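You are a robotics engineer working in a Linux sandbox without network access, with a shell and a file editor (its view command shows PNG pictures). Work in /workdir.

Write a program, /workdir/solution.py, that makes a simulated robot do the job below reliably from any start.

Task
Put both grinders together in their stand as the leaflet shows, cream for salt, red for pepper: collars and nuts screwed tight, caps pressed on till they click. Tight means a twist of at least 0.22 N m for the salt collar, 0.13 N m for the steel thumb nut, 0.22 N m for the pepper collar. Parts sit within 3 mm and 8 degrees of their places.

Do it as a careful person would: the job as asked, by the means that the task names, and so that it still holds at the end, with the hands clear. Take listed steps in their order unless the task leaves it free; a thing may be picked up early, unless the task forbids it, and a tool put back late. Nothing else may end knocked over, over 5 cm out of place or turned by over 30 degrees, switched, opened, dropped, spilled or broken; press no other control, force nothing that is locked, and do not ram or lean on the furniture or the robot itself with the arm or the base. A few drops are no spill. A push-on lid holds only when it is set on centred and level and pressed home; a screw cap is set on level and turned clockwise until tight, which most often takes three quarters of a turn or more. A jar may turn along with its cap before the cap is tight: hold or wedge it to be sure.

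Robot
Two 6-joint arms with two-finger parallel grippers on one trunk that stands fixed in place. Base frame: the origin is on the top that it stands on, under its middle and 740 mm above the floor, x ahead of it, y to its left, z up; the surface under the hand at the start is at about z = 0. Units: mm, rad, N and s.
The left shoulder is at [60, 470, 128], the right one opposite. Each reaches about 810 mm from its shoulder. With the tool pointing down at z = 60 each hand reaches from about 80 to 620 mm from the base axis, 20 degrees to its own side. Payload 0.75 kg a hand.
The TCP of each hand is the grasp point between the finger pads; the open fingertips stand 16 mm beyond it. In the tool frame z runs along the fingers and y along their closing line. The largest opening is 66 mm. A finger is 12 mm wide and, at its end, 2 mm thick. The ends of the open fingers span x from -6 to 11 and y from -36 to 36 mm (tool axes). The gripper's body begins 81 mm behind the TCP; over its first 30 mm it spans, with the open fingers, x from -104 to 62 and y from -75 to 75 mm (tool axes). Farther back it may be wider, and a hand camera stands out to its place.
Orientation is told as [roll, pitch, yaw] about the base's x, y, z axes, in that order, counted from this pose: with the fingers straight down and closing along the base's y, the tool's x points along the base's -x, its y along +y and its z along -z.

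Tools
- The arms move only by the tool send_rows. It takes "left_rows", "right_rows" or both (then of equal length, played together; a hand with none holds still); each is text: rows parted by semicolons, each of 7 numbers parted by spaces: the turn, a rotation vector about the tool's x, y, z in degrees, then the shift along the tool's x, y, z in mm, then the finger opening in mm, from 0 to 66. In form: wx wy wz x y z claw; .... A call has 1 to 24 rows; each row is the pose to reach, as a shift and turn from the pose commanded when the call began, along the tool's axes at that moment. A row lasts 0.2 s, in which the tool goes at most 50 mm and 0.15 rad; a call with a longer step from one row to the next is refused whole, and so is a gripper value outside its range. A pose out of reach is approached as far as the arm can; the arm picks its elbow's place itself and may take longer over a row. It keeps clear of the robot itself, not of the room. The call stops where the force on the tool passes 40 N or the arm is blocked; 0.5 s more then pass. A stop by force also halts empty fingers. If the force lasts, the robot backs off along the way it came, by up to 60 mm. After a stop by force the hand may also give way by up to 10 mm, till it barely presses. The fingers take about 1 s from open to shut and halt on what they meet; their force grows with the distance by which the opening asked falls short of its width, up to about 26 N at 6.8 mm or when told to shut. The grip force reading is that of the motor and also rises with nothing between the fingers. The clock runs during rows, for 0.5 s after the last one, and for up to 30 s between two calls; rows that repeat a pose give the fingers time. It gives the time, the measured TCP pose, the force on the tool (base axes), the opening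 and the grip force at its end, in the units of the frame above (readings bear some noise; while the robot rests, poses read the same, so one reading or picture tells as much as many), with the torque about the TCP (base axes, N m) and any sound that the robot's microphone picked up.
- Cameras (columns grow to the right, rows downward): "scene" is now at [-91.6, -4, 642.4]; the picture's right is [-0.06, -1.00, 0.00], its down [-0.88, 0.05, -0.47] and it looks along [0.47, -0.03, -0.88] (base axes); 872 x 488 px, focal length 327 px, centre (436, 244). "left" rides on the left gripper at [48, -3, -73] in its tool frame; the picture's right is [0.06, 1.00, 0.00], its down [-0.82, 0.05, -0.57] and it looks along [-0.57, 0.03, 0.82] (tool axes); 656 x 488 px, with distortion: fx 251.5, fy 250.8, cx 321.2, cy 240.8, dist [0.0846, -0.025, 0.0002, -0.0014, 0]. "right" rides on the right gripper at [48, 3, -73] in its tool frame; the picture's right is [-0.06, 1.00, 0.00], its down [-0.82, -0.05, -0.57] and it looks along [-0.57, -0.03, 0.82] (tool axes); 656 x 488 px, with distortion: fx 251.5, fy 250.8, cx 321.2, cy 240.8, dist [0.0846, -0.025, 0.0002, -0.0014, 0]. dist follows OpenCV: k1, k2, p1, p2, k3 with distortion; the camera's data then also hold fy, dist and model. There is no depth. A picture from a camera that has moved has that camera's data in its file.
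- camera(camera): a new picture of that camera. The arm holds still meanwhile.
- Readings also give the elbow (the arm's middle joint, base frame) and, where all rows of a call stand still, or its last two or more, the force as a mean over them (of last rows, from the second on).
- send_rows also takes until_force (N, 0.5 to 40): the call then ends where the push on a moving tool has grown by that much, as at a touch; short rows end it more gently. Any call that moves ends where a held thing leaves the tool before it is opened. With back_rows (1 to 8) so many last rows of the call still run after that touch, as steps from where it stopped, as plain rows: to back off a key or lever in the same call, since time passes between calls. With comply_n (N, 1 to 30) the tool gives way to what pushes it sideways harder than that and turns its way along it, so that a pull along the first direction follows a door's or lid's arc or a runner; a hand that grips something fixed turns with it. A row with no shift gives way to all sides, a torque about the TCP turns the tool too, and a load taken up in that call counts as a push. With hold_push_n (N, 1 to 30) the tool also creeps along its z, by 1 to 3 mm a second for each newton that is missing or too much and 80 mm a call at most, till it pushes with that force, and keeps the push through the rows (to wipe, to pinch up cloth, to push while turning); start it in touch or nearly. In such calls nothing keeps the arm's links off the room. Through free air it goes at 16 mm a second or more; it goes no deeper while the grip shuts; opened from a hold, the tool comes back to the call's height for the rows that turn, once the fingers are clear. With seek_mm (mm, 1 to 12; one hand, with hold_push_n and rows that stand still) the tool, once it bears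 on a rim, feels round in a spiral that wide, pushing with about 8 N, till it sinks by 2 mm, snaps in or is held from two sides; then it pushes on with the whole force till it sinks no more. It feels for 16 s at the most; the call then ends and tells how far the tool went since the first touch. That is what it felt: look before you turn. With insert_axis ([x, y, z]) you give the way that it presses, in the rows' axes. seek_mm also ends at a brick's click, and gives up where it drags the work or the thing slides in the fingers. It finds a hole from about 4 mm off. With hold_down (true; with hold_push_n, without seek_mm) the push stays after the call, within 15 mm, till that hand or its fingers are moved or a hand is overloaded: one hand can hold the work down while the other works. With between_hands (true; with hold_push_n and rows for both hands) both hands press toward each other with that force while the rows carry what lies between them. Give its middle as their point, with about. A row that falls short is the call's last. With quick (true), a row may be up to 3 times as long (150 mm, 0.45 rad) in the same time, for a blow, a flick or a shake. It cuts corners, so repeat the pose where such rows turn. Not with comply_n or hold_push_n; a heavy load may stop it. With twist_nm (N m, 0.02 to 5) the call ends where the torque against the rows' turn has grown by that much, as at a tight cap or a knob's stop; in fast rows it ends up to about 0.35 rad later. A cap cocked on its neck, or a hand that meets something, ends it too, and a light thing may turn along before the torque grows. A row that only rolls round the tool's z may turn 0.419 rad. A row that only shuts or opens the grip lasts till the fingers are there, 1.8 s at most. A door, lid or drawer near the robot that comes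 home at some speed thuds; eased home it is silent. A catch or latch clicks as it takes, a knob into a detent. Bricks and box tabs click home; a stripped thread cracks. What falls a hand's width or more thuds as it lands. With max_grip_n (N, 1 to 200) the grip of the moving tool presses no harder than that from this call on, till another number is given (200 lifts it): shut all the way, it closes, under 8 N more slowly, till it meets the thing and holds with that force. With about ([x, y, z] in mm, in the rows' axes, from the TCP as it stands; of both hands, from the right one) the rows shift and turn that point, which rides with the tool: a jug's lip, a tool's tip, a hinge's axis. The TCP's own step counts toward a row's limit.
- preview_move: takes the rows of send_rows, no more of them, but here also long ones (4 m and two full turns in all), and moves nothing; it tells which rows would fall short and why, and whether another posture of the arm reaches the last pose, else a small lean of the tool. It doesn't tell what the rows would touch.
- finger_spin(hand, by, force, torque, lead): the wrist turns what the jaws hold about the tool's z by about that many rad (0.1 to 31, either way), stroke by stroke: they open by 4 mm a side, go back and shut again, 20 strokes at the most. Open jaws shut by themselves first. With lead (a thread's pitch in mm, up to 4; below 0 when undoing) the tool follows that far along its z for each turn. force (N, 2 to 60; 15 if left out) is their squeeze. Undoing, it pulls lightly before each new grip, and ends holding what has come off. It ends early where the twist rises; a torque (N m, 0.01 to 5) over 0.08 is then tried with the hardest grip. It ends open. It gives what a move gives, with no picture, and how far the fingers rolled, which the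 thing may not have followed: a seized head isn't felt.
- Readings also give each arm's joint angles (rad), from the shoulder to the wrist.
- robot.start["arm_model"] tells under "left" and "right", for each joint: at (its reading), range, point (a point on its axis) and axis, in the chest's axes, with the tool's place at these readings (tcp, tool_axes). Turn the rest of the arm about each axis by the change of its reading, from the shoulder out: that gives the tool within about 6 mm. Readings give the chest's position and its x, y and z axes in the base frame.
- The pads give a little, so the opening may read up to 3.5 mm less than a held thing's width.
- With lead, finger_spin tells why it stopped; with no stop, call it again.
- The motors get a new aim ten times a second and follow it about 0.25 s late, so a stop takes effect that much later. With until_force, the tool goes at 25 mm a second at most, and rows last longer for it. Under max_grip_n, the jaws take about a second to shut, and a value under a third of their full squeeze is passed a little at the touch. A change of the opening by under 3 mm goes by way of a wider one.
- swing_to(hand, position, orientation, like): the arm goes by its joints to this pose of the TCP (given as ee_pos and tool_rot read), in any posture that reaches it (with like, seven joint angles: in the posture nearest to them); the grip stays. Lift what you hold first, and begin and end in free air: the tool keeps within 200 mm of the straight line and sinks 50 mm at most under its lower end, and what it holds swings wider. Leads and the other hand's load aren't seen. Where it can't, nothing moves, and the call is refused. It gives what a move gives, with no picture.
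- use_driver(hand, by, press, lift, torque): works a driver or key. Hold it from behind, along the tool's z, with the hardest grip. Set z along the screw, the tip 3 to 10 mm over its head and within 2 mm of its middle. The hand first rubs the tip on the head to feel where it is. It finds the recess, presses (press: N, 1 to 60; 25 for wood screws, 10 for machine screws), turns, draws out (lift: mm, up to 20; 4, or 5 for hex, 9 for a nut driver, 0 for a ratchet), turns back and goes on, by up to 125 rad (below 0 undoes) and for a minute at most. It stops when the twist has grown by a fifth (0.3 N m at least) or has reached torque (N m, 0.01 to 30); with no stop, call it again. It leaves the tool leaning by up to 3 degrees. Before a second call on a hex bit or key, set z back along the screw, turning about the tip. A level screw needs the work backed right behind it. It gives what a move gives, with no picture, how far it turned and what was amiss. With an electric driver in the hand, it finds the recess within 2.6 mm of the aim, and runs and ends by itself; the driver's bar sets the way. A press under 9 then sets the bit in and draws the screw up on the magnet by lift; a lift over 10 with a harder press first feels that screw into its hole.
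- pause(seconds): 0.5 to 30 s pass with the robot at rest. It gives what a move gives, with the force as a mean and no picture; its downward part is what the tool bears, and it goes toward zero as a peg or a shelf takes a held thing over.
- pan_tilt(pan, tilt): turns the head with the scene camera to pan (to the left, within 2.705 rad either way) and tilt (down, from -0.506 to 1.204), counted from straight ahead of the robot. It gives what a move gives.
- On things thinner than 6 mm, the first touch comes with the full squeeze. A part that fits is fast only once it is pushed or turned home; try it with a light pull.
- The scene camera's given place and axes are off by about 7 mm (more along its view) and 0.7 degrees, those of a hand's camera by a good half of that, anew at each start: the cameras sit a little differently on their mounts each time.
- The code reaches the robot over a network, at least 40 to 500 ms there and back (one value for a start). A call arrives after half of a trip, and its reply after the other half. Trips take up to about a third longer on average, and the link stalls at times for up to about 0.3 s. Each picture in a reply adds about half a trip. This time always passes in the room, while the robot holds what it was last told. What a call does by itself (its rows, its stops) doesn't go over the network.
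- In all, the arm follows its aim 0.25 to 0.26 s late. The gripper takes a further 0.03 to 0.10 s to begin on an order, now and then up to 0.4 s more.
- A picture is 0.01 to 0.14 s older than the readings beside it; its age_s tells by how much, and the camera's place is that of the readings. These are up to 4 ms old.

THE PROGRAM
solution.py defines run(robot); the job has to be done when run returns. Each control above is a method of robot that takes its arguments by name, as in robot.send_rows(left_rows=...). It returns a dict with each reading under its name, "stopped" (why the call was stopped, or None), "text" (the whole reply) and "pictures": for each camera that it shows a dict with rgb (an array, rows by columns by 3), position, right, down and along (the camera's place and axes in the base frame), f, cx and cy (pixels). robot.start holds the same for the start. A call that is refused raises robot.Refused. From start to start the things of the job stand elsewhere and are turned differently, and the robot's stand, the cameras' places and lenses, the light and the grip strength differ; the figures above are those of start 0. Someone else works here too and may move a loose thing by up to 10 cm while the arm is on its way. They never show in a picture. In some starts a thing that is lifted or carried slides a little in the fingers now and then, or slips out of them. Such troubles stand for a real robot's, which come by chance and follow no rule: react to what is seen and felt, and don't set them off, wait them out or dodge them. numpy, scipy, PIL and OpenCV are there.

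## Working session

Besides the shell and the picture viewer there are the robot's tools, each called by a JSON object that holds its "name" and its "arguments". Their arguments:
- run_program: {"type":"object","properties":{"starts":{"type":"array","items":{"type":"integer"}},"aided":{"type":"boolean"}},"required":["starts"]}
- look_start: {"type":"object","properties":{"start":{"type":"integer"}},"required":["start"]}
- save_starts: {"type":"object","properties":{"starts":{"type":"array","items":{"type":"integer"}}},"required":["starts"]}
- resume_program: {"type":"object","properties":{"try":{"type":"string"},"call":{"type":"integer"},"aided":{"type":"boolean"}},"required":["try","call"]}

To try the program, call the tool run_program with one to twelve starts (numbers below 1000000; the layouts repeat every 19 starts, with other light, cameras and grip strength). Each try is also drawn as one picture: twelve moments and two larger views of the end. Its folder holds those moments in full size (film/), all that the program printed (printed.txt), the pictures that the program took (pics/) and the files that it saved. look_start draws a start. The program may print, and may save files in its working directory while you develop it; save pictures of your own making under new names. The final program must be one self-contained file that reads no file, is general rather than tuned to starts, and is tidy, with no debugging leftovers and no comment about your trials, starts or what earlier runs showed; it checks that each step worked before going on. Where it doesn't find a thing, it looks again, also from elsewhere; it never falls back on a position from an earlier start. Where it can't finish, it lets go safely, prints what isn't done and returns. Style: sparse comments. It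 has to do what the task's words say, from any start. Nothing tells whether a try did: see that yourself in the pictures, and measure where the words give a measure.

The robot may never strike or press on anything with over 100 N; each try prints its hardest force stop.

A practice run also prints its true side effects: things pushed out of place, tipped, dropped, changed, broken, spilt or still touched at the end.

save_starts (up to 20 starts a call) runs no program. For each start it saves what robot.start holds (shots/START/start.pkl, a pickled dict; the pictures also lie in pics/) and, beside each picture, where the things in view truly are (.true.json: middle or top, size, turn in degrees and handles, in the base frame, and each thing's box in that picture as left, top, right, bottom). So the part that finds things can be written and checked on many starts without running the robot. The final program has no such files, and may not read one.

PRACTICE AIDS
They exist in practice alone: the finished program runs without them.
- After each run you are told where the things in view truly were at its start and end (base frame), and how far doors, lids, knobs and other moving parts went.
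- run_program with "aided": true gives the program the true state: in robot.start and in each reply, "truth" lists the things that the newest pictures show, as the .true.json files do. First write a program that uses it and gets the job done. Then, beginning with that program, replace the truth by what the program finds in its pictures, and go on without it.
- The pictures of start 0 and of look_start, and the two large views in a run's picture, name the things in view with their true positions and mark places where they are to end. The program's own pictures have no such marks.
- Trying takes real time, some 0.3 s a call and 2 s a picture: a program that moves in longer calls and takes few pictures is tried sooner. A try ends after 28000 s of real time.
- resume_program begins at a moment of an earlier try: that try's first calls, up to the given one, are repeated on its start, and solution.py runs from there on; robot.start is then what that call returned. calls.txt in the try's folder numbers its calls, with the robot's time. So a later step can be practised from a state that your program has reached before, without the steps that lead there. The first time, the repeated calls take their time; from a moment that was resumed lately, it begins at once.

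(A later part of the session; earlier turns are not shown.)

```bash
cd /workdir; cat -n src/a_vision.py
```

```text
     1	"""Assembles the salt and the pepper grinder in their stand, in the leaflet's order.
     2	
     3	Every part is a body of revolution, so it is found and measured by fitting its outline to the
     4	hand cameras' pictures. The same fits calibrate the arms, whose readings are some degrees off.
     5	Units: mm, rad, N. Poses are 4 x 4 matrices in the base frame.
     6	"""
     7	import re
     8	
     9	import cv2
    10	import numpy as np
    11	from scipy.optimize import linear_sum_assignment
    12	from scipy.spatial.transform import Rotation
    13	
    14	cv2.setNumThreads(1)
    15	X, Y, Z = np.eye(3)
    16	DOWN = np.diag([-1., 1, -1])
    17	norm = np.linalg.norm
    18	
    19	# Edge circles (radius, height) and solid tubes (inner radius, outer radius, bottom, top).
    20	SHAPES = {
    21	    'plate': ([], [(0, 85, 0, 12)]),
    22	    'well': ([(32.9, 12), (32.8, 29.5), (26.9, 28), (26.9, 12.3)], [(27, 32.8, 12, 29.5)]),
    23	    'jar': ([(26, .8), (26, 59.5), (16.8, 77.8), (14.7, 77.8)], [(0, 26, 0, 59.5), (0, 16.8, 59.5, 78)]),
    24	    'seal': ([(24.4, 3.5), (18.1, 3.3)], [(18.1, 24.4, 0, 3.5)]),
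    25	    'collar': ([(25.3, 0), (25.4, 16.2), (20.5, 20.5), (16.3, 20.3), (2.7, 58)],
    26	               [(0, 25.35, 0, 16.2), (16.3, 20.5, 16.2, 20.4), (0, 2.85, 16.2, 60)]),
    27	    'spring': ([(5.6, 1), (5.6, 9), (4.1, 9.5)], [(4.1, 5.7, 0, 9.6)]),
    28	    'ring': ([(14.9, 0), (15, 12.6), (9.1, 12.2)], [(9.1, 15, 0, 12.6)]),
    29	    'cone': ([(8.6, 13.4), (3.8, 13.2)], [(3.8, 8.6, 7, 13.4)]),
    30	    'head': ([(25.35, 0), (24.7, 30.4), (16.3, 34), (14.2, 34), (3.2, 29.8)],
    31	             [(3.2, 25.35, 0, 30), (14.2, 16.3, 30, 34)]),
    32	    'washer': ([(8.9, .2), (8.9, 3.8), (3.7, .2), (3.7, 3.8)], [(3.7, 8.9, 0, 3.9)]),
    33	    'nut': ([(10.5, .5), (10.4, 10.1), (3.15, 10.2)], [(3.15, 10.3, 0, 10.2)]),
    34	    'cap': ([(20.4, 0), (20.5, 19.7)], [(0, 20.5, 0, 19.7), (0, 18.7, 19.7, 22.3)]),
    35	}
    36	# Hues as log(red / green), log(blue / green), and how far they may stray.
    37	HUES = {'cream': (.08, -.17, .3), 'red': (1., -.15, .5), 'orange': (.8, -.8, .45), 'grey': (.02, 0, .3),
    38	        'wood': (.42, -.4, .33), 'salt': (.2, -.07, .3), 'pepper': (.08, -.1, .35)}
    39	
    40	# Given place and axes of each hand's camera in its tool frame.
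    41	MOUNTS = {'left': ([48, -3, -73], [[.058, -.8167, -.5742], [.9983, .0475, .0334], [0, -.5751, .8181]]),
    42	          'right': ([48, 3, -72.3], [[-.0608, -.8166, -.574], [.9981, -.0498, -.0349], [0, -.575, .8181]])}
    43	# Corners of a finger in the tool frame, y counted from half the opening; the first two are its tip.
    44	FINGER = np.array([[8.16, .23, 17.52], [-1.79, -.14, 16.47], [-24.4, 6.24, -44.53], [-26, 8, -56], [0, 60, -70],
    45	                   [28, 60, -42], [28, 22, -42], [17.95, 24.97, -34.6]])
    46	# Outer corners of the gripper's body.
    47	PALM = np.array([[62, 0, -65]] + [[x, y * side, -80] for x, y in ((30, 70), (-20, 70), (-60, 22), (-104, 22)) for side in (-1, 1)])
    48	TIP = 17.
    49	
    50	
    51	def turn(vector):
    52	    return cv2.Rodrigues(np.asarray(vector, float))[0]
    53	
    54	
    55	def turn_of(R):
    56	    return Rotation.from_matrix(R).as_rotvec()
    57	
    58	
    59	def onto(a, b):
    60	    """The shortest turn from one direction to another."""
    61	    normal = np.cross(a, b)
    62	    return turn(normal * np.arctan2(norm(normal), a @ b) / max(norm(normal), 1e-9))
    63	
    64	
    65	def pose(position=(0, 0, 0), R=np.eye(3)):
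    66	    T = np.eye(4)
    67	    T[:3, :3], T[:3, 3] = R, position
    68	    return T
    69	
    70	
    71	def inverse(T):
    72	    return pose(-T[:3, :3].T @ T[:3, 3], T[:3, :3].T)
    73	
    74	
    75	def apply(T, points):
    76	    return points @ T[:3, :3].T + T[:3, 3]
    77	
    78	
    79	def gap(T, origin):
    80	    """Shift and turn, in base axes, that lead from origin to T."""
    81	    return np.r_[T[:3, 3] - origin[:3, 3], turn_of(T[:3, :3] @ origin[:3, :3].T)]
    82	
    83	
    84	def moved(T, step):
    85	    return pose(T[:3, 3] + step[:3], turn(step[3:]) @ T[:3, :3])
    86	
    87	
    88	def shifted(T, shift):
    89	    return pose(T[:3, 3] + shift, T[:3, :3])
    90	
    91	
    92	def grid(*axes):
    93	    return np.stack(np.meshgrid(*axes, indexing='ij'), -1).reshape(-1, len(axes)).astype(float)
    94	
    95	
    96	def span(reach, step):
    97	    n = int(round(reach / step))
    98	    return np.arange(-n, n + 1) * step
    99	
   100	
   101	class Body:
   102	    """A part: the middle of its foot and its axis."""
   103	
   104	    def __init__(self, kind, hue, at=(0, 0, 0), axis=Z):
   105	        self.kind, self.hue, self.at, self.axis = kind, hue, np.array(at, float), np.array(axis, float)
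   106	        self.circles, self.tubes = SHAPES[kind]
   107	        self.radius = max(tube[1] for tube in self.tubes)
   108	        self.height = max(tube[3] for tube in self.tubes)
   109	
   110	    def copy(self, at=None, axis=None):
   111	        return Body(self.kind, self.hue, self.at if at is None else at, self.axis if axis is None else axis)
   112	
   113	    def carried(self, T):
   114	        return self.copy(apply(T, self.at), T[:3, :3] @ self.axis)
   115	
   116	    def point(self, height):
   117	        return self.at + height * self.axis
   118	
   119	    def spokes(self, angles):
   120	        u = np.cross(self.axis, X if abs(self.axis[0]) < .9 else Y)
   121	        u /= norm(u)
   122	        return np.outer(np.cos(angles), u) + np.outer(np.sin(angles), np.cross(self.axis, u))
   123	
   124	
   125	def hidden(points, eye, bodies):
   126	    """Which points a body screens from the eye."""
   127	    out = np.zeros(len(points), bool)
   128	    rays = eye - points
   129	    for body in bodies:
   130	        rel = points - body.at
   131	        z, dz = rel @ body.axis, rays @ body.axis
   132	        dz = np.where(abs(dz) < 1e-6, 1e-6, dz)
   133	        r, dr = rel - np.outer(z, body.axis), rays - np.outer(dz, body.axis)
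   134	        a, b, c = (dr * dr).sum(1) + 1e-9, (r * dr).sum(1), (r * r).sum(1)
   135	        for inner, outer, bottom, top in body.tubes:
   136	            ta, tb = (bottom + .4 - z) / dz, (top - .4 - z) / dz
   137	            t0, t1 = np.maximum(np.minimum(ta, tb), 0), np.minimum(np.maximum(ta, tb), 1)
   138	            near, first, last = ((a * t + 2 * b) * t + c for t in (np.clip(-b / a, t0, t1), t0, t1))
   139	            out |= (t1 > t0) & (near < (outer - .4) ** 2) & (np.maximum(first, last) > (inner and inner + .4) ** 2)
   140	    return out
   141	
   142	
   143	class View:
   144	    """A picture with the pose of its camera."""
   145	
   146	    def __init__(self, picture):
   147	        self.given = pose(picture['position'],
   148	                          Rotation.from_matrix(np.c_[picture['right'], picture['down'], picture['along']]).as_matrix())
   149	        self.T = self.given
   150	        self.focal = np.array([picture['f'], picture.get('fy', picture['f'])])
   151	        self.centre = np.array([picture['cx'], picture['cy']])
   152	        self.lens = picture.get('dist', np.zeros(5))[:4]
   153	        self.image = cv2.GaussianBlur(picture['rgb'], (0, 0), .6)
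   154	        self.mask = np.ones(self.image.shape[:2], np.uint8)
   155	        self.mask[5:-5, 5:-5] = 0
   156	        soft = cv2.GaussianBlur(picture['rgb'].astype(np.float32), (0, 0), 1.1)
   157	        gx, gy = cv2.Sobel(soft, -1, 1, 0, scale=1 / 8), cv2.Sobel(soft, -1, 0, 1, scale=1 / 8)
   158	        xx, yy, xy = (gx * gx).sum(2), (gy * gy).sum(2), (gx * gy).sum(2)
   159	        self.grain = max(float(np.sqrt(np.median(xx + yy))), .6)
   160	        # Direction of the edges as a doubled angle, its length saturating with contrast.
   161	        self.flow = (np.dstack([xx - yy, 2 * xy]) / (xx + yy + (4 * self.grain) ** 2)[..., None] * 127 + 128).astype(np.uint8)
   162	
   163	    @property
   164	    def eye(self):
   165	        return self.T[:3, 3]
   166	
   167	    def pixels(self, local):
   168	        z = np.maximum(local[..., 2], 1)
   169	        x, y = local[..., 0] / z, local[..., 1] / z
   170	        k1, k2, p1, p2 = self.lens
   171	        rr = np.minimum(x * x + y * y, 2.8)
   172	        bulge = 1 + rr * (k1 + rr * k2)
   173	        return np.stack([x * bulge + 2 * p1 * x * y + p2 * (rr + 2 * x * x),
   174	                         y * bulge + 2 * p2 * x * y + p1 * (rr + 2 * y * y)], -1) * self.focal + self.centre
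   175	
   176	    def project(self, points):
   177	        return self.pixels((points - self.eye) @ self.T[:3, :3])
   178	
   179	    def shows(self, uv):
   180	        uv = np.clip(uv, 0, np.array(self.mask.shape[::-1]) - 1).astype(int)
   181	        return self.mask[uv[..., 1], uv[..., 0]] == 0
   182	
   183	    def sample(self, uv, image=None):
   184	        """Values at a two-dimensional array of pixels."""
   185	        image = self.image if image is None else image
   186	        return cv2.remap(image, uv.astype(np.float32), None, cv2.INTER_LINEAR, borderMode=cv2.BORDER_REPLICATE).astype(np.float32)
   187	
   188	    def mask_fingers(self, mount, opening):
   189	        cover = np.zeros_like(self.mask)
   190	        for side in (-1, 1):
   191	            corners = (FINGER + Y * opening / 2) * [1, side, 1]
   192	            rim = np.concatenate([np.linspace(a, b, 8) for a, b in zip(corners, np.roll(corners, -1, 0))])
   193	            cv2.fillPoly(cover, [self.pixels(apply(inverse(mount), rim)).round().astype(np.int32)], 1)
   194	        self.mask |= cv2.dilate(cover, np.ones((7, 7), np.uint8))
   195	        self.mask[380:] = 1
   196	
   197	    def outline(self, bodies, others=(), pitch=3., clip=True):
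   198	        """Visible edge points of the bodies and the edges' directions there."""
   199	        points, tangents = [], []
   200	        for body in bodies:
   201	            sight = self.eye - body.point(body.height / 2)
   202	            density = self.focal[0] / norm(sight) / pitch
   203	            for radius, height in body.circles:
   204	                n = int(np.clip(2 * np.pi * radius * density, 8, 240 / pitch))
   205	                spokes = body.spokes(np.arange(n) * 2 * np.pi / n)
   206	                points.append(body.point(height) + radius * spokes)
   207	                tangents.append(np.cross(body.axis, spokes))
   208	            aside = sight - (sight @ body.axis) * body.axis
   209	            far = norm(aside)
   210	            for _, radius, bottom, top in body.tubes:
   211	                n = min(int((top - bottom - 2) * density * far / norm(sight)), 20)
   212	                if far > 1.3 * radius and n > 1:
   213	                    for side in (-1, 1):
   214	                        spoke = turn(body.axis * side * np.arccos(radius / far)) @ aside / far
   215	                        points.append(body.at + radius * spoke + np.outer(np.linspace(bottom + 1, top - 1, n), body.axis))
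   216	                        tangents.append(np.tile(body.axis, (n, 1)))
   217	        points, tangents = np.concatenate(points), np.concatenate(tangents)
   218	        keep = ~hidden(points, self.eye, [*bodies, *others])
   219	        if clip:
   220	            keep &= self.shows(self.project(points))
   221	        return points[keep], tangents[keep]
   222	
   223	    def normals(self, points, tangents):
   224	        uv = self.project(points)
   225	        along = self.project(points + .05 * tangents) - uv
   226	        along /= norm(along, axis=1)[:, None] + 1e-9
   227	        return uv, along, along[:, ::-1] * [1, -1]
   228	
   229	    def agreement(self, points, tangents, shifts):
   230	        """For each shift of the points: how well the picture's edges follow them, and how many show."""
   231	        if not len(points):
   232	            return np.zeros((2, len(shifts)))
   233	        nx, ny = self.normals(points, tangents)[2].T
   234	        R = self.T[:3, :3]
   235	        uv = self.pixels(((points - self.eye) @ R).astype(np.float32) + (shifts @ R).astype(np.float32)[:, None])
   236	        flow, seen = (self.sample(uv, self.flow) - 127.5) / 127, self.shows(uv)
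   237	        return np.array([((flow[..., 0] * (nx * nx - ny * ny) + flow[..., 1] * 2 * nx * ny) * seen).sum(1), seen.sum(1)])
   238	
   239	    def edges(self, points, tangents, reach):
   240	        """Pixels from each point to the edge beside it, that edge's weight, and pixels per mm."""
   241	        uv, along, across = self.normals(points, tangents)
   242	        steps = np.arange(-reach - 1.5, reach + 1.6, .5)
   243	        line = uv[:, None] + steps[:, None] * across[:, None]
   244	        profile = sum(self.sample(line + k * along[:, None]) for k in (-1.2, 0, 1.2)) / 3
   245	        slope, steps = norm(profile[:, 4:] - profile[:, :-4], axis=2) / 2, steps[2:-2]
   246	        peaks = (slope[:, 1:-1] >= slope[:, :-2]) & (slope[:, 1:-1] > slope[:, 2:])
   247	        k = np.argmax(peaks * np.sqrt(slope[:, 1:-1]) * np.exp(-(steps[1:-1] / reach) ** 2), 1) + 1
   248	        a, b, c = (slope[np.arange(len(k)), k + i] for i in (-1, 0, 1))
   249	        offset = steps[k] + np.clip(.25 * (a - c) / np.minimum(a - 2 * b + c, -1e-6), -.5, .5)
   250	        rate = np.stack([((self.project(points + .05 * e) - uv) * across).sum(1) / .05 for e in (X, Y, Z)], 1)
   251	        return offset, np.clip(b / self.grain / 6 - .2, 0, 1) * peaks.any(1), rate
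   252	
   253	    def colour(self, body):
   254	        """Median colour of the body's widest upper face, or None where it is out of sight."""
   255	        inner, outer, _, top = max(body.tubes, key=lambda tube: tube[1])
   256	        inner = max([inner] + [tube[1] for tube in body.tubes if tube[3] > top and tube[1] < outer - 3])
   257	        spokes = body.spokes(np.arange(24) * np.pi / 12)
   258	        uv = self.project(body.point(top) + (inner + outer) / 2 * spokes)
   259	        uv = uv[self.shows(uv)]
   260	        return np.median(self.sample(uv[None])[0], 0) + 4 if len(uv) > 3 else None
   261	
   262	
   263	def off_colour(views, body):
   264	    """0 where the body shows its own hue, growing with the difference."""
   265	    colours = [c for c in (view.colour(body) for view in views) if c is not None]
   266	    if not colours:
   267	        return 1.
   268	    r, g, b = np.median(colours, 0)
   269	    red, blue, slack = HUES[body.hue]
   270	    return max(np.hypot(np.log(r / g) - red, np.log(b / g) - blue) / slack - 1, 0)
   271	
   272	
   273	def match(views, bodies, shifts, others=(), pitch=4.):
   274	    """Score, up to 1, of the bodies at each of these shifts."""
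   275	    total = sum(view.agreement(*view.outline(bodies, others, pitch, clip=False), shifts) for view in views)
   276	    return total[0] / (np.maximum(total[1], .6 * total[1].max()) + 8)
   277	
   278	
   279	def fit(views, bodies, spread, lean=1e-4, others=(), reaches=(3, 2, 2, 1.5, 1.5), start=np.zeros(3)):
   280	    """Moves the bodies as one onto the pictures' edges, starting from the shift `start`.
   281	
   282	    spread (mm, three values or a covariance) and lean (rad) tell how far they may be off.
   283	    Returns the new bodies, the share of their outline that was found, and the information on the shift.
   284	    """
   285	    prior = np.eye(6) / lean ** 2
   286	    prior[:3, :3] = np.linalg.inv(spread) if np.ndim(spread) == 2 else np.diag(1. / np.square(spread))
   287	    pivot = bodies[0].point(bodies[0].height / 2)
   288	    state, found, H = np.r_[start, 0, 0, 0.], 0., np.zeros((6, 6))
   289	
   290	    def placed():
   291	        T = moved(pose(pivot), state) @ pose(-pivot)
   292	        return [body.carried(T) for body in bodies]
   293	
   294	    for reach in reaches:
   295	        rows = []
   296	        for view in views:
   297	            points, tangents = view.outline(placed(), others)
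   298	            if len(points):
   299	                offset, weight, rate = view.edges(points, tangents, reach)
   300	                rows.append(np.c_[offset, weight, rate, np.cross(points - pivot - state[:3], rate)])
   301	        if not rows:
   302	            return bodies, 0., H[:3, :3]
   303	        rows = np.concatenate(rows)
   304	        offset, weight, A, step = rows[:, 0], rows[:, 1], rows[:, 2:], np.zeros(6)
   305	        for _ in range(3):
   306	            w = weight / (1 + ((offset - A @ step) / (reach / 3)) ** 2)
   307	            H = A.T @ (A * w[:, None])
   308	            step = np.linalg.solve(H + prior, A.T @ (w * offset) - prior @ state)
   309	        state = state + step
   310	        found = (weight * np.exp(-.5 * ((offset - A @ step) / .7) ** 2)).sum() / (len(rows) + 6)
   311	    return placed(), found, H[:3, :3]
   312	
   313	
   314	def sight(views, body, reach, depth=0., others=()):
   315	    """Looks for the body within reach of where it is thought to be; returns it, its score and information."""
   316	    step = float(np.clip(reach / 10, 1, 2))
   317	    shifts = grid(span(reach, step), span(reach, step), [-depth, 0, depth] if depth > 3 else [0])
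   318	    start = shifts[np.argmax(match(views, [body], shifts, others))]
   319	    (body,), score, information = fit(views, [body], (reach, reach, max(depth, .2)), others=others, start=start)
   320	    return body, score - off_colour(views, body), information
   321	
   322	
   323	def askew(views, body, others=()):
   324	    """The best fit near this place of a body that may lie tilted, and its score."""
   325	    options, shifts = [], grid(span(4, 1), span(4, 1), span(6, 1))
   326	    for tilt in grid(span(.45, .15), span(.45, .15), [0]):
   327	        tipped = body.copy(axis=turn(tilt) @ Z)
   328	        scores = match(views, [tipped], shifts, others)
   329	        options.append((scores.max(), tipped.copy(body.at + shifts[scores.argmax()])))
   330	    (body,), score, _ = fit(views, [max(options, key=lambda option: option[0])[1]], (2, 2, 2), .1, others)
   331	    return body, score - off_colour(views, body)
   332	
   333	
   334	def locate(view, bodies, reach, depth, others=()):
   335	    """How far the bodies stand from where they are thought to be, and how well they show."""
   336	    step, fits = 1.5 if depth else .7, []
   337	    shifts = grid(span(reach, step), span(reach, step), span(depth, step))
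   338	    scores = match([view], bodies, shifts, others) - .03 * ((shifts / (reach, reach, depth or 1)) ** 2).sum(1)
   339	    for _ in range(5 if depth else 1):
   340	        start = shifts[scores.argmax()]
   341	        scores[norm(shifts - start, axis=1) < 2.5] = -1
   342	        fits.append(fit([view], bodies, (reach / 2, reach / 2, .3 + depth / 2), others=others, start=start, reaches=(2, 2, 1.5, 1.5)))
   343	    seen, found, _ = max(fits, key=lambda item: item[1])
   344	    return seen[0].at - bodies[0].at, found
   345	
   346	
   347	def search(views, body, low, high, levels, others=(), count=4):
   348	    """The likeliest places of the body within a rectangle, best first, as (score, body)."""
   349	    step = 1.5 if body.radius < 12 else 2.5
   350	    shifts = grid(span(21, step), span(21, step), [0])
   351	    peaks = []
   352	    for at in grid(*(np.arange(a + 20, b + 20, 42) for a, b in zip(low, high)), levels):
   353	        near = [view for view in views if view.shows(view.project(at + grid([-20, 20], [-20, 20], [0]))).any()]
   354	        if near:
   355	            scores = match(near, [body.copy(at)], shifts, pitch=5)
   356	            peak = body.copy(at + shifts[scores.argmax()])
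   357	            if all(norm((peak.at - other.at)[:2]) > .8 * (body.radius + other.radius) for other in others):
   358	                peaks.append((scores.max() - off_colour(near, peak), peak))
   359	    found = []
   360	    for _, peak in sorted(peaks, key=lambda item: -item[0]):
   361	        if all(norm((peak.at - other.at)[:2]) > body.radius for _, other in found):
   362	            (peak,), score, _ = fit(views, [peak], (3, 3, 8), others=others)
   363	            found.append((score - off_colour(views, peak), peak))
   364	            if len(found) == count:
   365	                break
   366	    return sorted(found, key=lambda item: -item[0])
   367	
   368	
   369	def find_mount(view, mount, opening):
   370	    """The camera's true pose in the tool frame, from the edges of the fingers in its picture."""
   371	    points, tangents, dark = [], [], []
   372	    for side in (-1, 1):
   373	        corners = (FINGER + Y * opening / 2) * [1, side, 1]
   374	        for a, b, shares in ((0, 1, np.linspace(.2, .8, 8)), (1, 2, np.linspace(.05, .9, 30)), (0, 7, np.linspace(.05, .85, 20))):
   375	            edge = corners[b] - corners[a]
   376	            points += [corners[a] + share * edge for share in shares]
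   377	            tangents += [edge / norm(edge)] * len(shares)
   378	            dark += [side if b == 7 else -side] * len(shares)
   379	    points, tangents = np.array(points), np.array(tangents)
   380	    view.T = mount
   381	    light, across = np.log(view.image.sum(2, dtype=np.float32) + 30), 1.5 * view.normals(points, tangents)[2]
   382	    shifts = grid(span(9, .75), span(9, .75), span(10.5, .75))
   383	    uv = view.project(points - shifts[:, None])
   384	    contrast = (view.sample(uv + across, light) - view.sample(uv - across, light)) * dark
   385	    state = np.r_[shifts[np.clip(contrast, -.3, .3).mean(1).argmax()], 0, 0, 0]
   386	    prior = np.diag([1 / 3 ** 2] * 3 + [1 / .004 ** 2] * 3)
   387	    for reach in (3, 2, 2, 1.5, 1.5):
   388	        view.T = moved(mount, state)
   389	        offset, weight, rate = view.edges(points, tangents, reach)
   390	        A = -np.c_[rate, np.cross(points - view.eye, rate)]
   391	        w = 4 * weight / (1 + (4 * offset / reach) ** 2)
   392	        state = state + np.linalg.solve(A.T @ (A * w[:, None]) + prior, A.T @ (w * offset) - prior @ state)
   393	    return moved(mount, state), np.mean((abs(offset) < .8) & (weight > .3))
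   394	
   395	
   396	def identify(views, bodies, low, high, levels, others=(), least=.3):
   397	    """Searches for several bodies at once, so that each place goes to the one that fits it best."""
   398	    places, table = [], {}
   399	    for i, body in enumerate(bodies):
   400	        for score, found in search(views, body, low, high, levels, others):
   401	            j = next((j for j, place in enumerate(places) if norm((place.at - found.at)[:2]) < .8 * (place.radius + found.radius)), len(places))
   402	            if j == len(places):
   403	                places.append(found)
   404	            if score > table.get((i, j), (least,))[0]:
   405	                table[i, j] = score, found
   406	    gains = np.zeros((len(bodies), len(places)))
   407	    for key, (score, _) in table.items():
   408	        gains[key] = score - least
   409	    chosen = dict(zip(*linear_sum_assignment(gains, maximize=True)))
   410	    return [table.get((i, chosen.get(i)), (0, None)) for i in range(len(bodies))]
```

```bash
cd /workdir; cat -n src/b_arm.py
```

```text
     1	
     2	
     3	class Failed(Exception):
     4	    """A step could not be done."""
     5	
     6	
     7	def upright(position, yaw=0.):
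     8	    return pose(position, turn(Z * yaw) @ DOWN)
     9	
    10	
    11	def yaw_of(T):
    12	    return float(np.arctan2(-T[1, 0], -T[0, 0]))
    13	
    14	
    15	class Arm:
    16	    """One arm, moved in true coordinates."""
    17	
    18	    JOINTS = [0, 1, 3, 4, 5, 6]
    19	    PLAY = np.array([2, 9, 5, 1.5, 2, 2]) * 1e-3    # a joint trails its command by this much
    20	    SLACK = np.array([3, 4, 1, .7, .7, 5]) * 1e-3     # least move worth turning a joint round for
    21	    GIVE = np.array([2.5, 2.5, 2.5, 10, 10, 0]) * 1e-3   # rad per N m
    22	    # Spread of the errors: joint zeros, bending, tool shift and turn, base shift.
    23	    DOUBT = np.r_[.015, [.03] * 5, .003, .003, .02, .02, [.7] * 3, [.005] * 3, [1.5] * 3]
    24	
    25	    def __init__(self, robot, name):
    26	        self.robot, self.name, self.side = robot, name, 1 if name == 'left' else -1
    27	        model, chest = robot.start['arm_model'][name], np.array(robot.start['chest position'])
    28	        self.zero = np.array(model['at'])[self.JOINTS]
    29	        self.limits = np.array(model['range'])[self.JOINTS]
    30	        self.axes = np.array([axis / norm(axis) for axis in np.array(model['axis'])[self.JOINTS]])
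    31	        self.points = np.array(model['point'])[self.JOINTS] + chest
    32	        self.shoulder = self.points[1]
    33	        self.rest = pose(model['tcp'] + chest, Rotation.from_matrix(np.array(model['tool_axes']).T).as_matrix())
    34	        self.given_mount = self.mount = pose(MOUNTS[name][0], Rotation.from_matrix(MOUNTS[name][1]).as_matrix())
    35	        self.error = np.zeros(len(self.DOUBT))
    36	        self.bias = np.zeros(6)
    37	        self.adrift = True
    38	        self.way = np.ones(6)
    39	        self.opening = 66.
    40	        self.held, self.span = None, 0.
    41	        self.clicked = False
    42	        self.read(robot.start)
    43	        self.command = self.q.copy()
    44	
    45	    def chain(self, q):
    46	        """Joint axes, points on them and the tool's pose at these joint angles."""
    47	        T, axes, points = np.eye(4), [], []
    48	        for axis, point, angle in zip(self.axes, self.points, q - self.zero):
    49	            axes.append(T[:3, :3] @ axis)
    50	            points.append(apply(T, point))
    51	            R = turn(axis * angle)
    52	            T = T @ pose(point - R @ point, R)
    53	        return np.array(axes), np.array(points), T @ self.rest
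    54	
    55	    def jacobian(self, q, at):
    56	        axes, points, _ = self.chain(q)
    57	        return np.r_[np.cross(axes, at - points).T, axes.T]
    58	
    59	    def moments(self, q):
    60	        """Rough moment of the arm's weight about each joint, in N m."""
    61	        axes, points, T = self.chain(q)
    62	        masses = np.array([(points[1] + points[2]) / 2, (points[2] + points[4]) / 2, .55 * points[4] + .45 * T[:3, 3]])
    63	        weights = np.array([[0, 0, 0], [8, 7, 9], [0, 7, 9], [0, 0, 9], [0, 0, 9], [0, 0, 0]]) * 1e-3
    64	        return (np.cross(masses - points[:, None], -Z) * axes[:, None] * weights[..., None]).sum((1, 2))
    65	
    66	    def true(self, q):
    67	        """Where the tool truly is when the joints read q."""
    68	        e = self.error
    69	        T = self.chain(q + e[:6] + np.r_[0, e[6:10], 0] * self.moments(q))[2]
    70	        return shifted(T @ pose(e[10:13], turn(e[13:16])), e[16:])
    71	
    72	    def joints(self, reading):
    73	        q = self.angles.copy()
    74	        for _ in range(3):
    75	            T = self.chain(q)[2]
    76	            q += np.linalg.solve(self.jacobian(q, T[:3, 3]), gap(reading, T))
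    77	        return q
    78	
    79	    def solve(self, goal, q, free=np.ones(6, bool), rounds=2):
    80	        """Joint readings for this tool pose; with joints kept still, it leans about the fingertips or the held part's foot."""
    81	        q, weights = q.copy(), np.array([1, 1, 1, 10, 10, 10])
    82	        tips = pose((2, 0, TIP) if self.held is None else self.held.at)
    83	        for _ in range(rounds):
    84	            T = self.true(q) @ tips
    85	            J = self.jacobian(q, T[:3, 3])[:, free]
    86	            q[free] += np.clip(np.linalg.lstsq(J * weights[:, None], gap(goal @ tips, T) * weights, rcond=None)[0], -.5, .5)
    87	        return q
    88	
    89	    def read(self, reply):
    90	        self.angles = np.array(reply[self.name + '_joint angles'])[self.JOINTS]
    91	        R = Rotation.from_euler('xyz', reply[self.name + '_tool_rot']).as_matrix() @ DOWN
    92	        self.q = self.joints(pose(reply[self.name + '_ee_pos'], R))
    93	        self.width = reply[self.name + '_grip_width']
    94	        self.force = np.array(reply[self.name + '_ft_force'])
    95	        self.twist = -R[:, 2] @ reply[self.name + '_torque']
    96	        self.torque = np.array(reply[self.name + '_torque'])  # D
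    97	        self.stopped = reply.get('stopped') or ''
    98	        self.clicked |= bool(re.search('heard:.*(snap|click)', reply.get('text', '')))
    99	
   100	    def call(self, control, **arguments):
   101	        try:
   102	            self.read(control(**arguments))
   103	        except self.robot.Refused as why:
   104	            self.adrift = True
   105	            raise Failed(f'a move of the {self.name} arm was refused: {why}')
   106	
   107	    @property
   108	    def T(self):
   109	        return self.true(self.q)
   110	
   111	    @property
   112	    def lost(self):
   113	        """Whether the held part has left the fingers."""
   114	        return self.held is not None and self.width < self.span - 4
   115	
   116	    def look(self):
   117	        view = View(self.robot.camera(camera=self.name)['pictures'][self.name])
   118	        self.q = view.q = self.joints(view.given @ inverse(self.given_mount))
   119	        view.arm = self
   120	        view.mask_fingers(self.mount, self.width)
   121	        view.T = self.T @ self.mount
   122	        return view
   123	
   124	    def lag(self, q, way):
   125	        return self.GIVE * self.moments(q) * [0, 1, 1, 1, 0, 0] - self.PLAY * way + self.bias
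   126	
   127	    def send(self, commands, **options):
   128	        """Plays joint commands as rows; tells whether they ran to their end."""
   129	        for first in range(0, len(commands), 24):
   130	            origin, rows = inverse(self.chain(self.command)[2]), []
   131	            for self.command in commands[first:first + 24]:
   132	                step = origin @ self.chain(self.command)[2]
   133	                rows.append(' '.join(f'{v:.4f}' for v in (*np.degrees(turn_of(step[:3, :3])), *step[:3, 3], self.opening)))
   134	            if not self.play(rows, **options):
   135	                return False
   136	        return True
   137	
   138	    def play(self, rows, **options):
   139	        self.call(self.robot.send_rows, **{self.name + '_rows': '; '.join(rows)}, **options)
   140	        stopped = self.stopped
   141	        trace(self, 'send', len(rows), stopped)  # D
   142	        if stopped: note('STOP', stopped[:90], 'F', self.force, 'T', self.torque * 100)  # D
   143	        if self.lost:
   144	            self.adrift = True
   145	            raise Failed(f'the {self.held.kind} slipped out of the fingers')
   146	        if stopped:
   147	            self.relax()
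   148	            self.stopped = stopped
   149	            if not options:
   150	                raise Failed(f'the {self.name} arm was stopped')
   151	        return not stopped
   152	
   153	    def go(self, *goals, step=34., free=None, **options):
   154	        """Moves along straight lines through these poses, leading each joint by its play."""
   155	        T, q, path = self.T, self.q, []
   156	        for goal in goals:
   157	            way = gap(goal, T)
   158	            n = int(np.ceil(max(norm(way[:3]) / step, norm(way[3:]) / .115, 1e-6)))
   159	            shares = list(np.arange(1, n + 1) / n)
   160	            moving = np.ones(6, bool) if free is None else np.isin(np.arange(6), free)
   161	            if goal is goals[-1]:
   162	                if norm(way[:3]) > 8 * n:
   163	                    shares[-1:] = 1 - .4 / n, 1 - .12 / n, 1
   164	                if free is None:
   165	                    moving[:2] = abs(self.solve(goal, q) - q)[:2] > self.SLACK[:2]
   166	            for share in shares:
   167	                q = self.solve(moved(T, share * way), q, moving)
   168	                path.append(q)
   169	            T = goal
   170	        before = stands = self.q
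   171	        command, commands = self.command, []
   172	        rest = np.clip(self.q - self.command - self.lag(self.q, self.way), -.008, .008)
   173	        for q in path:
   174	            onward = (q - stands) * self.way > 0
   175	            turns = abs(q - stands) > np.where(onward, 3e-4, self.SLACK)
   176	            rest *= np.where(turns, onward * np.exp(-abs(q - stands) / .15), 1)
   177	            self.way = np.where(turns, np.sign(q - stands), self.way)
   178	            stands = np.where(turns, q, stands)
   179	            last, command = command, np.where(turns, q - self.lag(q, self.way) - rest, command)
   180	            jump = gap(self.chain(command)[2], self.chain(last)[2])
   181	            commands += list(np.linspace(last, command, 2 + int(max(norm(jump[:3]) / 46, norm(jump[3:]) / .14)))[1:])
   182	        arrived = self.send(commands, **options)
   183	        note('  go', gap(self.T, goals[-1]) * [1, 1, 1, 57, 57, 57], 'dq', (self.q - stands) * 1e3, 'F', self.force, len(commands))  # D
   184	        if arrived and abs(self.q - stands).max() > .02 and norm(self.force) < 6:
   185	            # The robot has cut a row short, so its command is no longer known.
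   186	            note('ADRIFT', (self.q - stands) * 1e3, _S['last']['text'][:300].replace('\n', ' | '))  # D
   187	            self.relax()
   188	        elif arrived:
   189	            self.bias += .15 * np.clip(self.q - stands, -.008, .008) * (abs(stands - before) > .06)
   190	        return arrived
   191	
   192	    def swing(self, goal, lead=1, near=None):
   193	        """Goes by the joints, to a posture near the present or the given one; this also tells the exact command again."""
   194	        q = self.solve(goal, self.q if near is None else near, rounds=10)
   195	        self.way = lead * np.sign(q - self.q)
   196	        self.command, self.adrift = q - self.lag(q, self.way), False
   197	        T = self.chain(self.command)[2]
   198	        self.call(self.robot.swing_to, hand=self.name, position=T[:3, 3].tolist(), like=np.insert(self.command, 2, 0).tolist(),
   199	                  orientation=Rotation.from_matrix(T[:3, :3] @ DOWN).as_euler('xyz').tolist())
   200	        trace(self, 'swing', 0, None)  # D
   201	
   202	    def roll(self, angle, step, **options):
   203	        """Turns about the tool's z alone, clockwise from above; tells whether the twist stopped it."""
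   204	        n = int(np.clip(np.ceil(abs(angle) / step), 1, 24))
   205	        sense = np.sign(self.axes[5] @ self.rest[:3, 2]) * np.sign(angle)
   206	        self.command, self.way[5] = self.command + np.eye(6)[5] * sense * abs(angle), sense
   207	        self.play([f'0 0 {np.degrees(angle) * (i + 1) / n:.3f} 0 0 0 {self.opening:.1f}' for i in range(n)], **options)
   208	        return 'torque grew' in self.stopped
   209	
   210	    def wind(self, angle, step, needed):
   211	        """Tightens by up to this angle, or till the twist is well over what is needed; returns the twist."""
   212	        limit = needed + .11
   213	        return limit if self.roll(angle, step, twist_nm=limit) else self.twist
   214	
   215	    def bear(self, push, rounds, aside=0.):
   216	        """Pushes down on what the tool touches."""
   217	        for _ in range(rounds):
   218	            lacking = np.clip(Z * push + X * aside - self.force, -14, 14)
   219	            if norm(lacking) < 1 + .08 * push:
   220	                break
   221	            torques = -self.jacobian(self.q, apply(self.T, Z * TIP))[:3].T @ lacking * 1e-3
   222	            before, self.way = self.way, np.where(abs(torques) > .7, np.sign(torques), self.way)
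   223	            step = self.GIVE * torques + .7 * self.PLAY * (self.way - before)
   224	            self.send([self.command + share * step for share in (.5, 1)])
   225	            note('  bear', self.force, 'for', push, apply(self.T, Z * TIP))  # D
   226	
   227	    def back_off(self, distance):
   228	        self.go(shifted(self.T, -distance * self.T[:3, 2]))
   229	
   230	    def relax(self):
   231	        """Takes the load off and learns the command again."""
   232	        self.swing(self.T, 0)
   233	
   234	    def take(self, part):
   235	        self.held, self.span = part.carried(inverse(self.T)), self.width
   236	
   237	    def grip(self, opening):
   238	        self.opening = float(np.clip(opening, 0, 66))
   239	        self.send([self.command])
   240	
   241	    def loosen(self, room):
   242	        """Lets go of the held part, leaving the fingers free on both sides."""
   243	        self.relax()
   244	        if not self.opening:
   245	            self.held, shut = None, self.width
   246	            self.grip(shut + room)
   247	            if self.width < self.opening - 2.5:
   248	                note('wedged', self.width, self.opening)  # D
   249	                self.grip((shut + self.width) / 2)
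   250	                self.back_off(6)
   251	                self.grip(shut + room)
   252	
   253	    def home(self, level):
   254	        return np.array([190, 240 * self.side, level])
   255	
   256	    def tucked(self, goal):
   257	        """Whether the elbow stays near the robot at this pose; the room beside it is not in view."""
   258	        elbow = self.chain(self.solve(goal, self.q, rounds=8))[1][2]
   259	        return self.side * (elbow - self.shoulder)[1] < 140
   260	
   261	    def bearing(self, point):
   262	        """Direction from the shoulder to the point, as a yaw."""
   263	        x, y, _ = point - self.shoulder
   264	        return float(np.arctan2(y, x))
   265	
   266	    def reaches(self, *goals):
   267	        if not all(map(self.tucked, goals)):
   268	            return False
   269	        origin, rows, q = inverse(self.chain(self.command)[2]), [], self.q
   270	        for goal in goals:
   271	            q = self.solve(goal, q, rounds=8)
   272	            if norm(gap(goal, self.true(q))[:3]) > 1 or (q < self.limits[:, 0] + .03).any() or (q > self.limits[:, 1] - .03).any():
   273	                return False
   274	            step = origin @ self.chain(q)[2]
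   275	            rows.append(' '.join(f'{v:.3f}' for v in (*np.degrees(turn_of(step[:3, :3])), *step[:3, 3], self.opening)))
   276	        text = self.robot.preview_move(**{self.name + '_rows': '; '.join(rows)})['text']
   277	        if 'fall short' in text: note('preview', goals[-1][:3, 3], yaw_of(goals[-1]), text[28:200])  # D
   278	        return 'fall short' not in text
   279	
   280	
   281	def calibrate(arms, views, marks):
   282	    """Fits the arms' errors and the landmarks' places to the views; returns each sighting's arm, mark and miss."""
   283	    n = len(Arm.DOUBT)
   284	    first = np.array([mark.at[:2] for mark in marks]).ravel()
   285	    prior = 1 / np.r_[np.tile(Arm.DOUBT, len(arms)), [12.] * len(first)] ** 2
   286	    for reach, depth in ((36, 14), (8, 3), (3, 1.5), (2, 1)):
   287	        sightings = []
   288	        for view in views:
   289	            for i, mark in enumerate(marks):
   290	                middle = mark.point(mark.height / 2)
   291	                if norm(middle - view.eye) < 340 and view.shows(view.project(middle)):
   292	                    seen, score, information = sight([view], mark, reach, depth, [m for m in marks if m is not mark])
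   293	                    if score > .4:
   294	                        R, ray = view.T[:3, :3], (middle - view.eye) / norm(middle - view.eye)
   295	                        spread = np.linalg.inv(information + 1e-3 * np.eye(3)) + .04 * np.eye(3) + 2 * np.outer(ray, ray)
   296	                        sightings.append((view, i, apply(inverse(view.T), seen.point(mark.height / 2)), R.T @ np.linalg.inv(spread) @ R))
   297	        for scale in (100, 30, 10, 5, 3, 3)[0 if depth > 3 else 2:]:
   298	            state = np.r_[np.concatenate([arm.error for arm in arms]), np.array([mark.at[:2] for mark in marks]).ravel() - first]
   299	            H, b, misses = np.diag(prior), -prior * state, []
   300	            for view, i, local, weight in sightings:
   301	                arm, point, R = view.arm, apply(view.T, local), view.T[:3, :3]
   302	                tool, J, k = view.T @ inverse(arm.mount), arm.jacobian(view.q, point)[:3], arms.index(arm) * n
   303	                A = np.zeros((3, len(prior)))
   304	                A[:, k:k + n] = np.c_[J, J[:, 1:5] * arm.moments(view.q)[1:5], tool[:3, :3],
   305	                                      np.cross(tool[:3, :3].T, point - tool[:3, 3]).T, np.eye(3)]
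   306	                A[:2, len(arms) * n + 2 * i:][:, :2] = -np.eye(2)
   307	                miss, W = marks[i].point(marks[i].height / 2) - point, R @ weight @ R.T
   308	                misses.append(np.sqrt(miss @ W @ miss))
   309	                W = W / (1 + (misses[-1] / scale) ** 2)
   310	                H, b = H + A.T @ W @ A, b + A.T @ W @ miss
   311	            step = np.linalg.solve(H, b)
   312	            for k, arm in enumerate(arms):
   313	                arm.error = arm.error + step[k * n:k * n + n]
   314	            for mark, shift in zip(marks, step[len(arms) * n:].reshape(-1, 2)):
   315	                mark.at[:2] += shift
   316	            for view in views:
   317	                view.T = view.arm.true(view.q) @ view.arm.mount
   318	    return [(view.arm, marks[i], miss) for (view, i, _, _), miss in zip(sightings, misses)]
```

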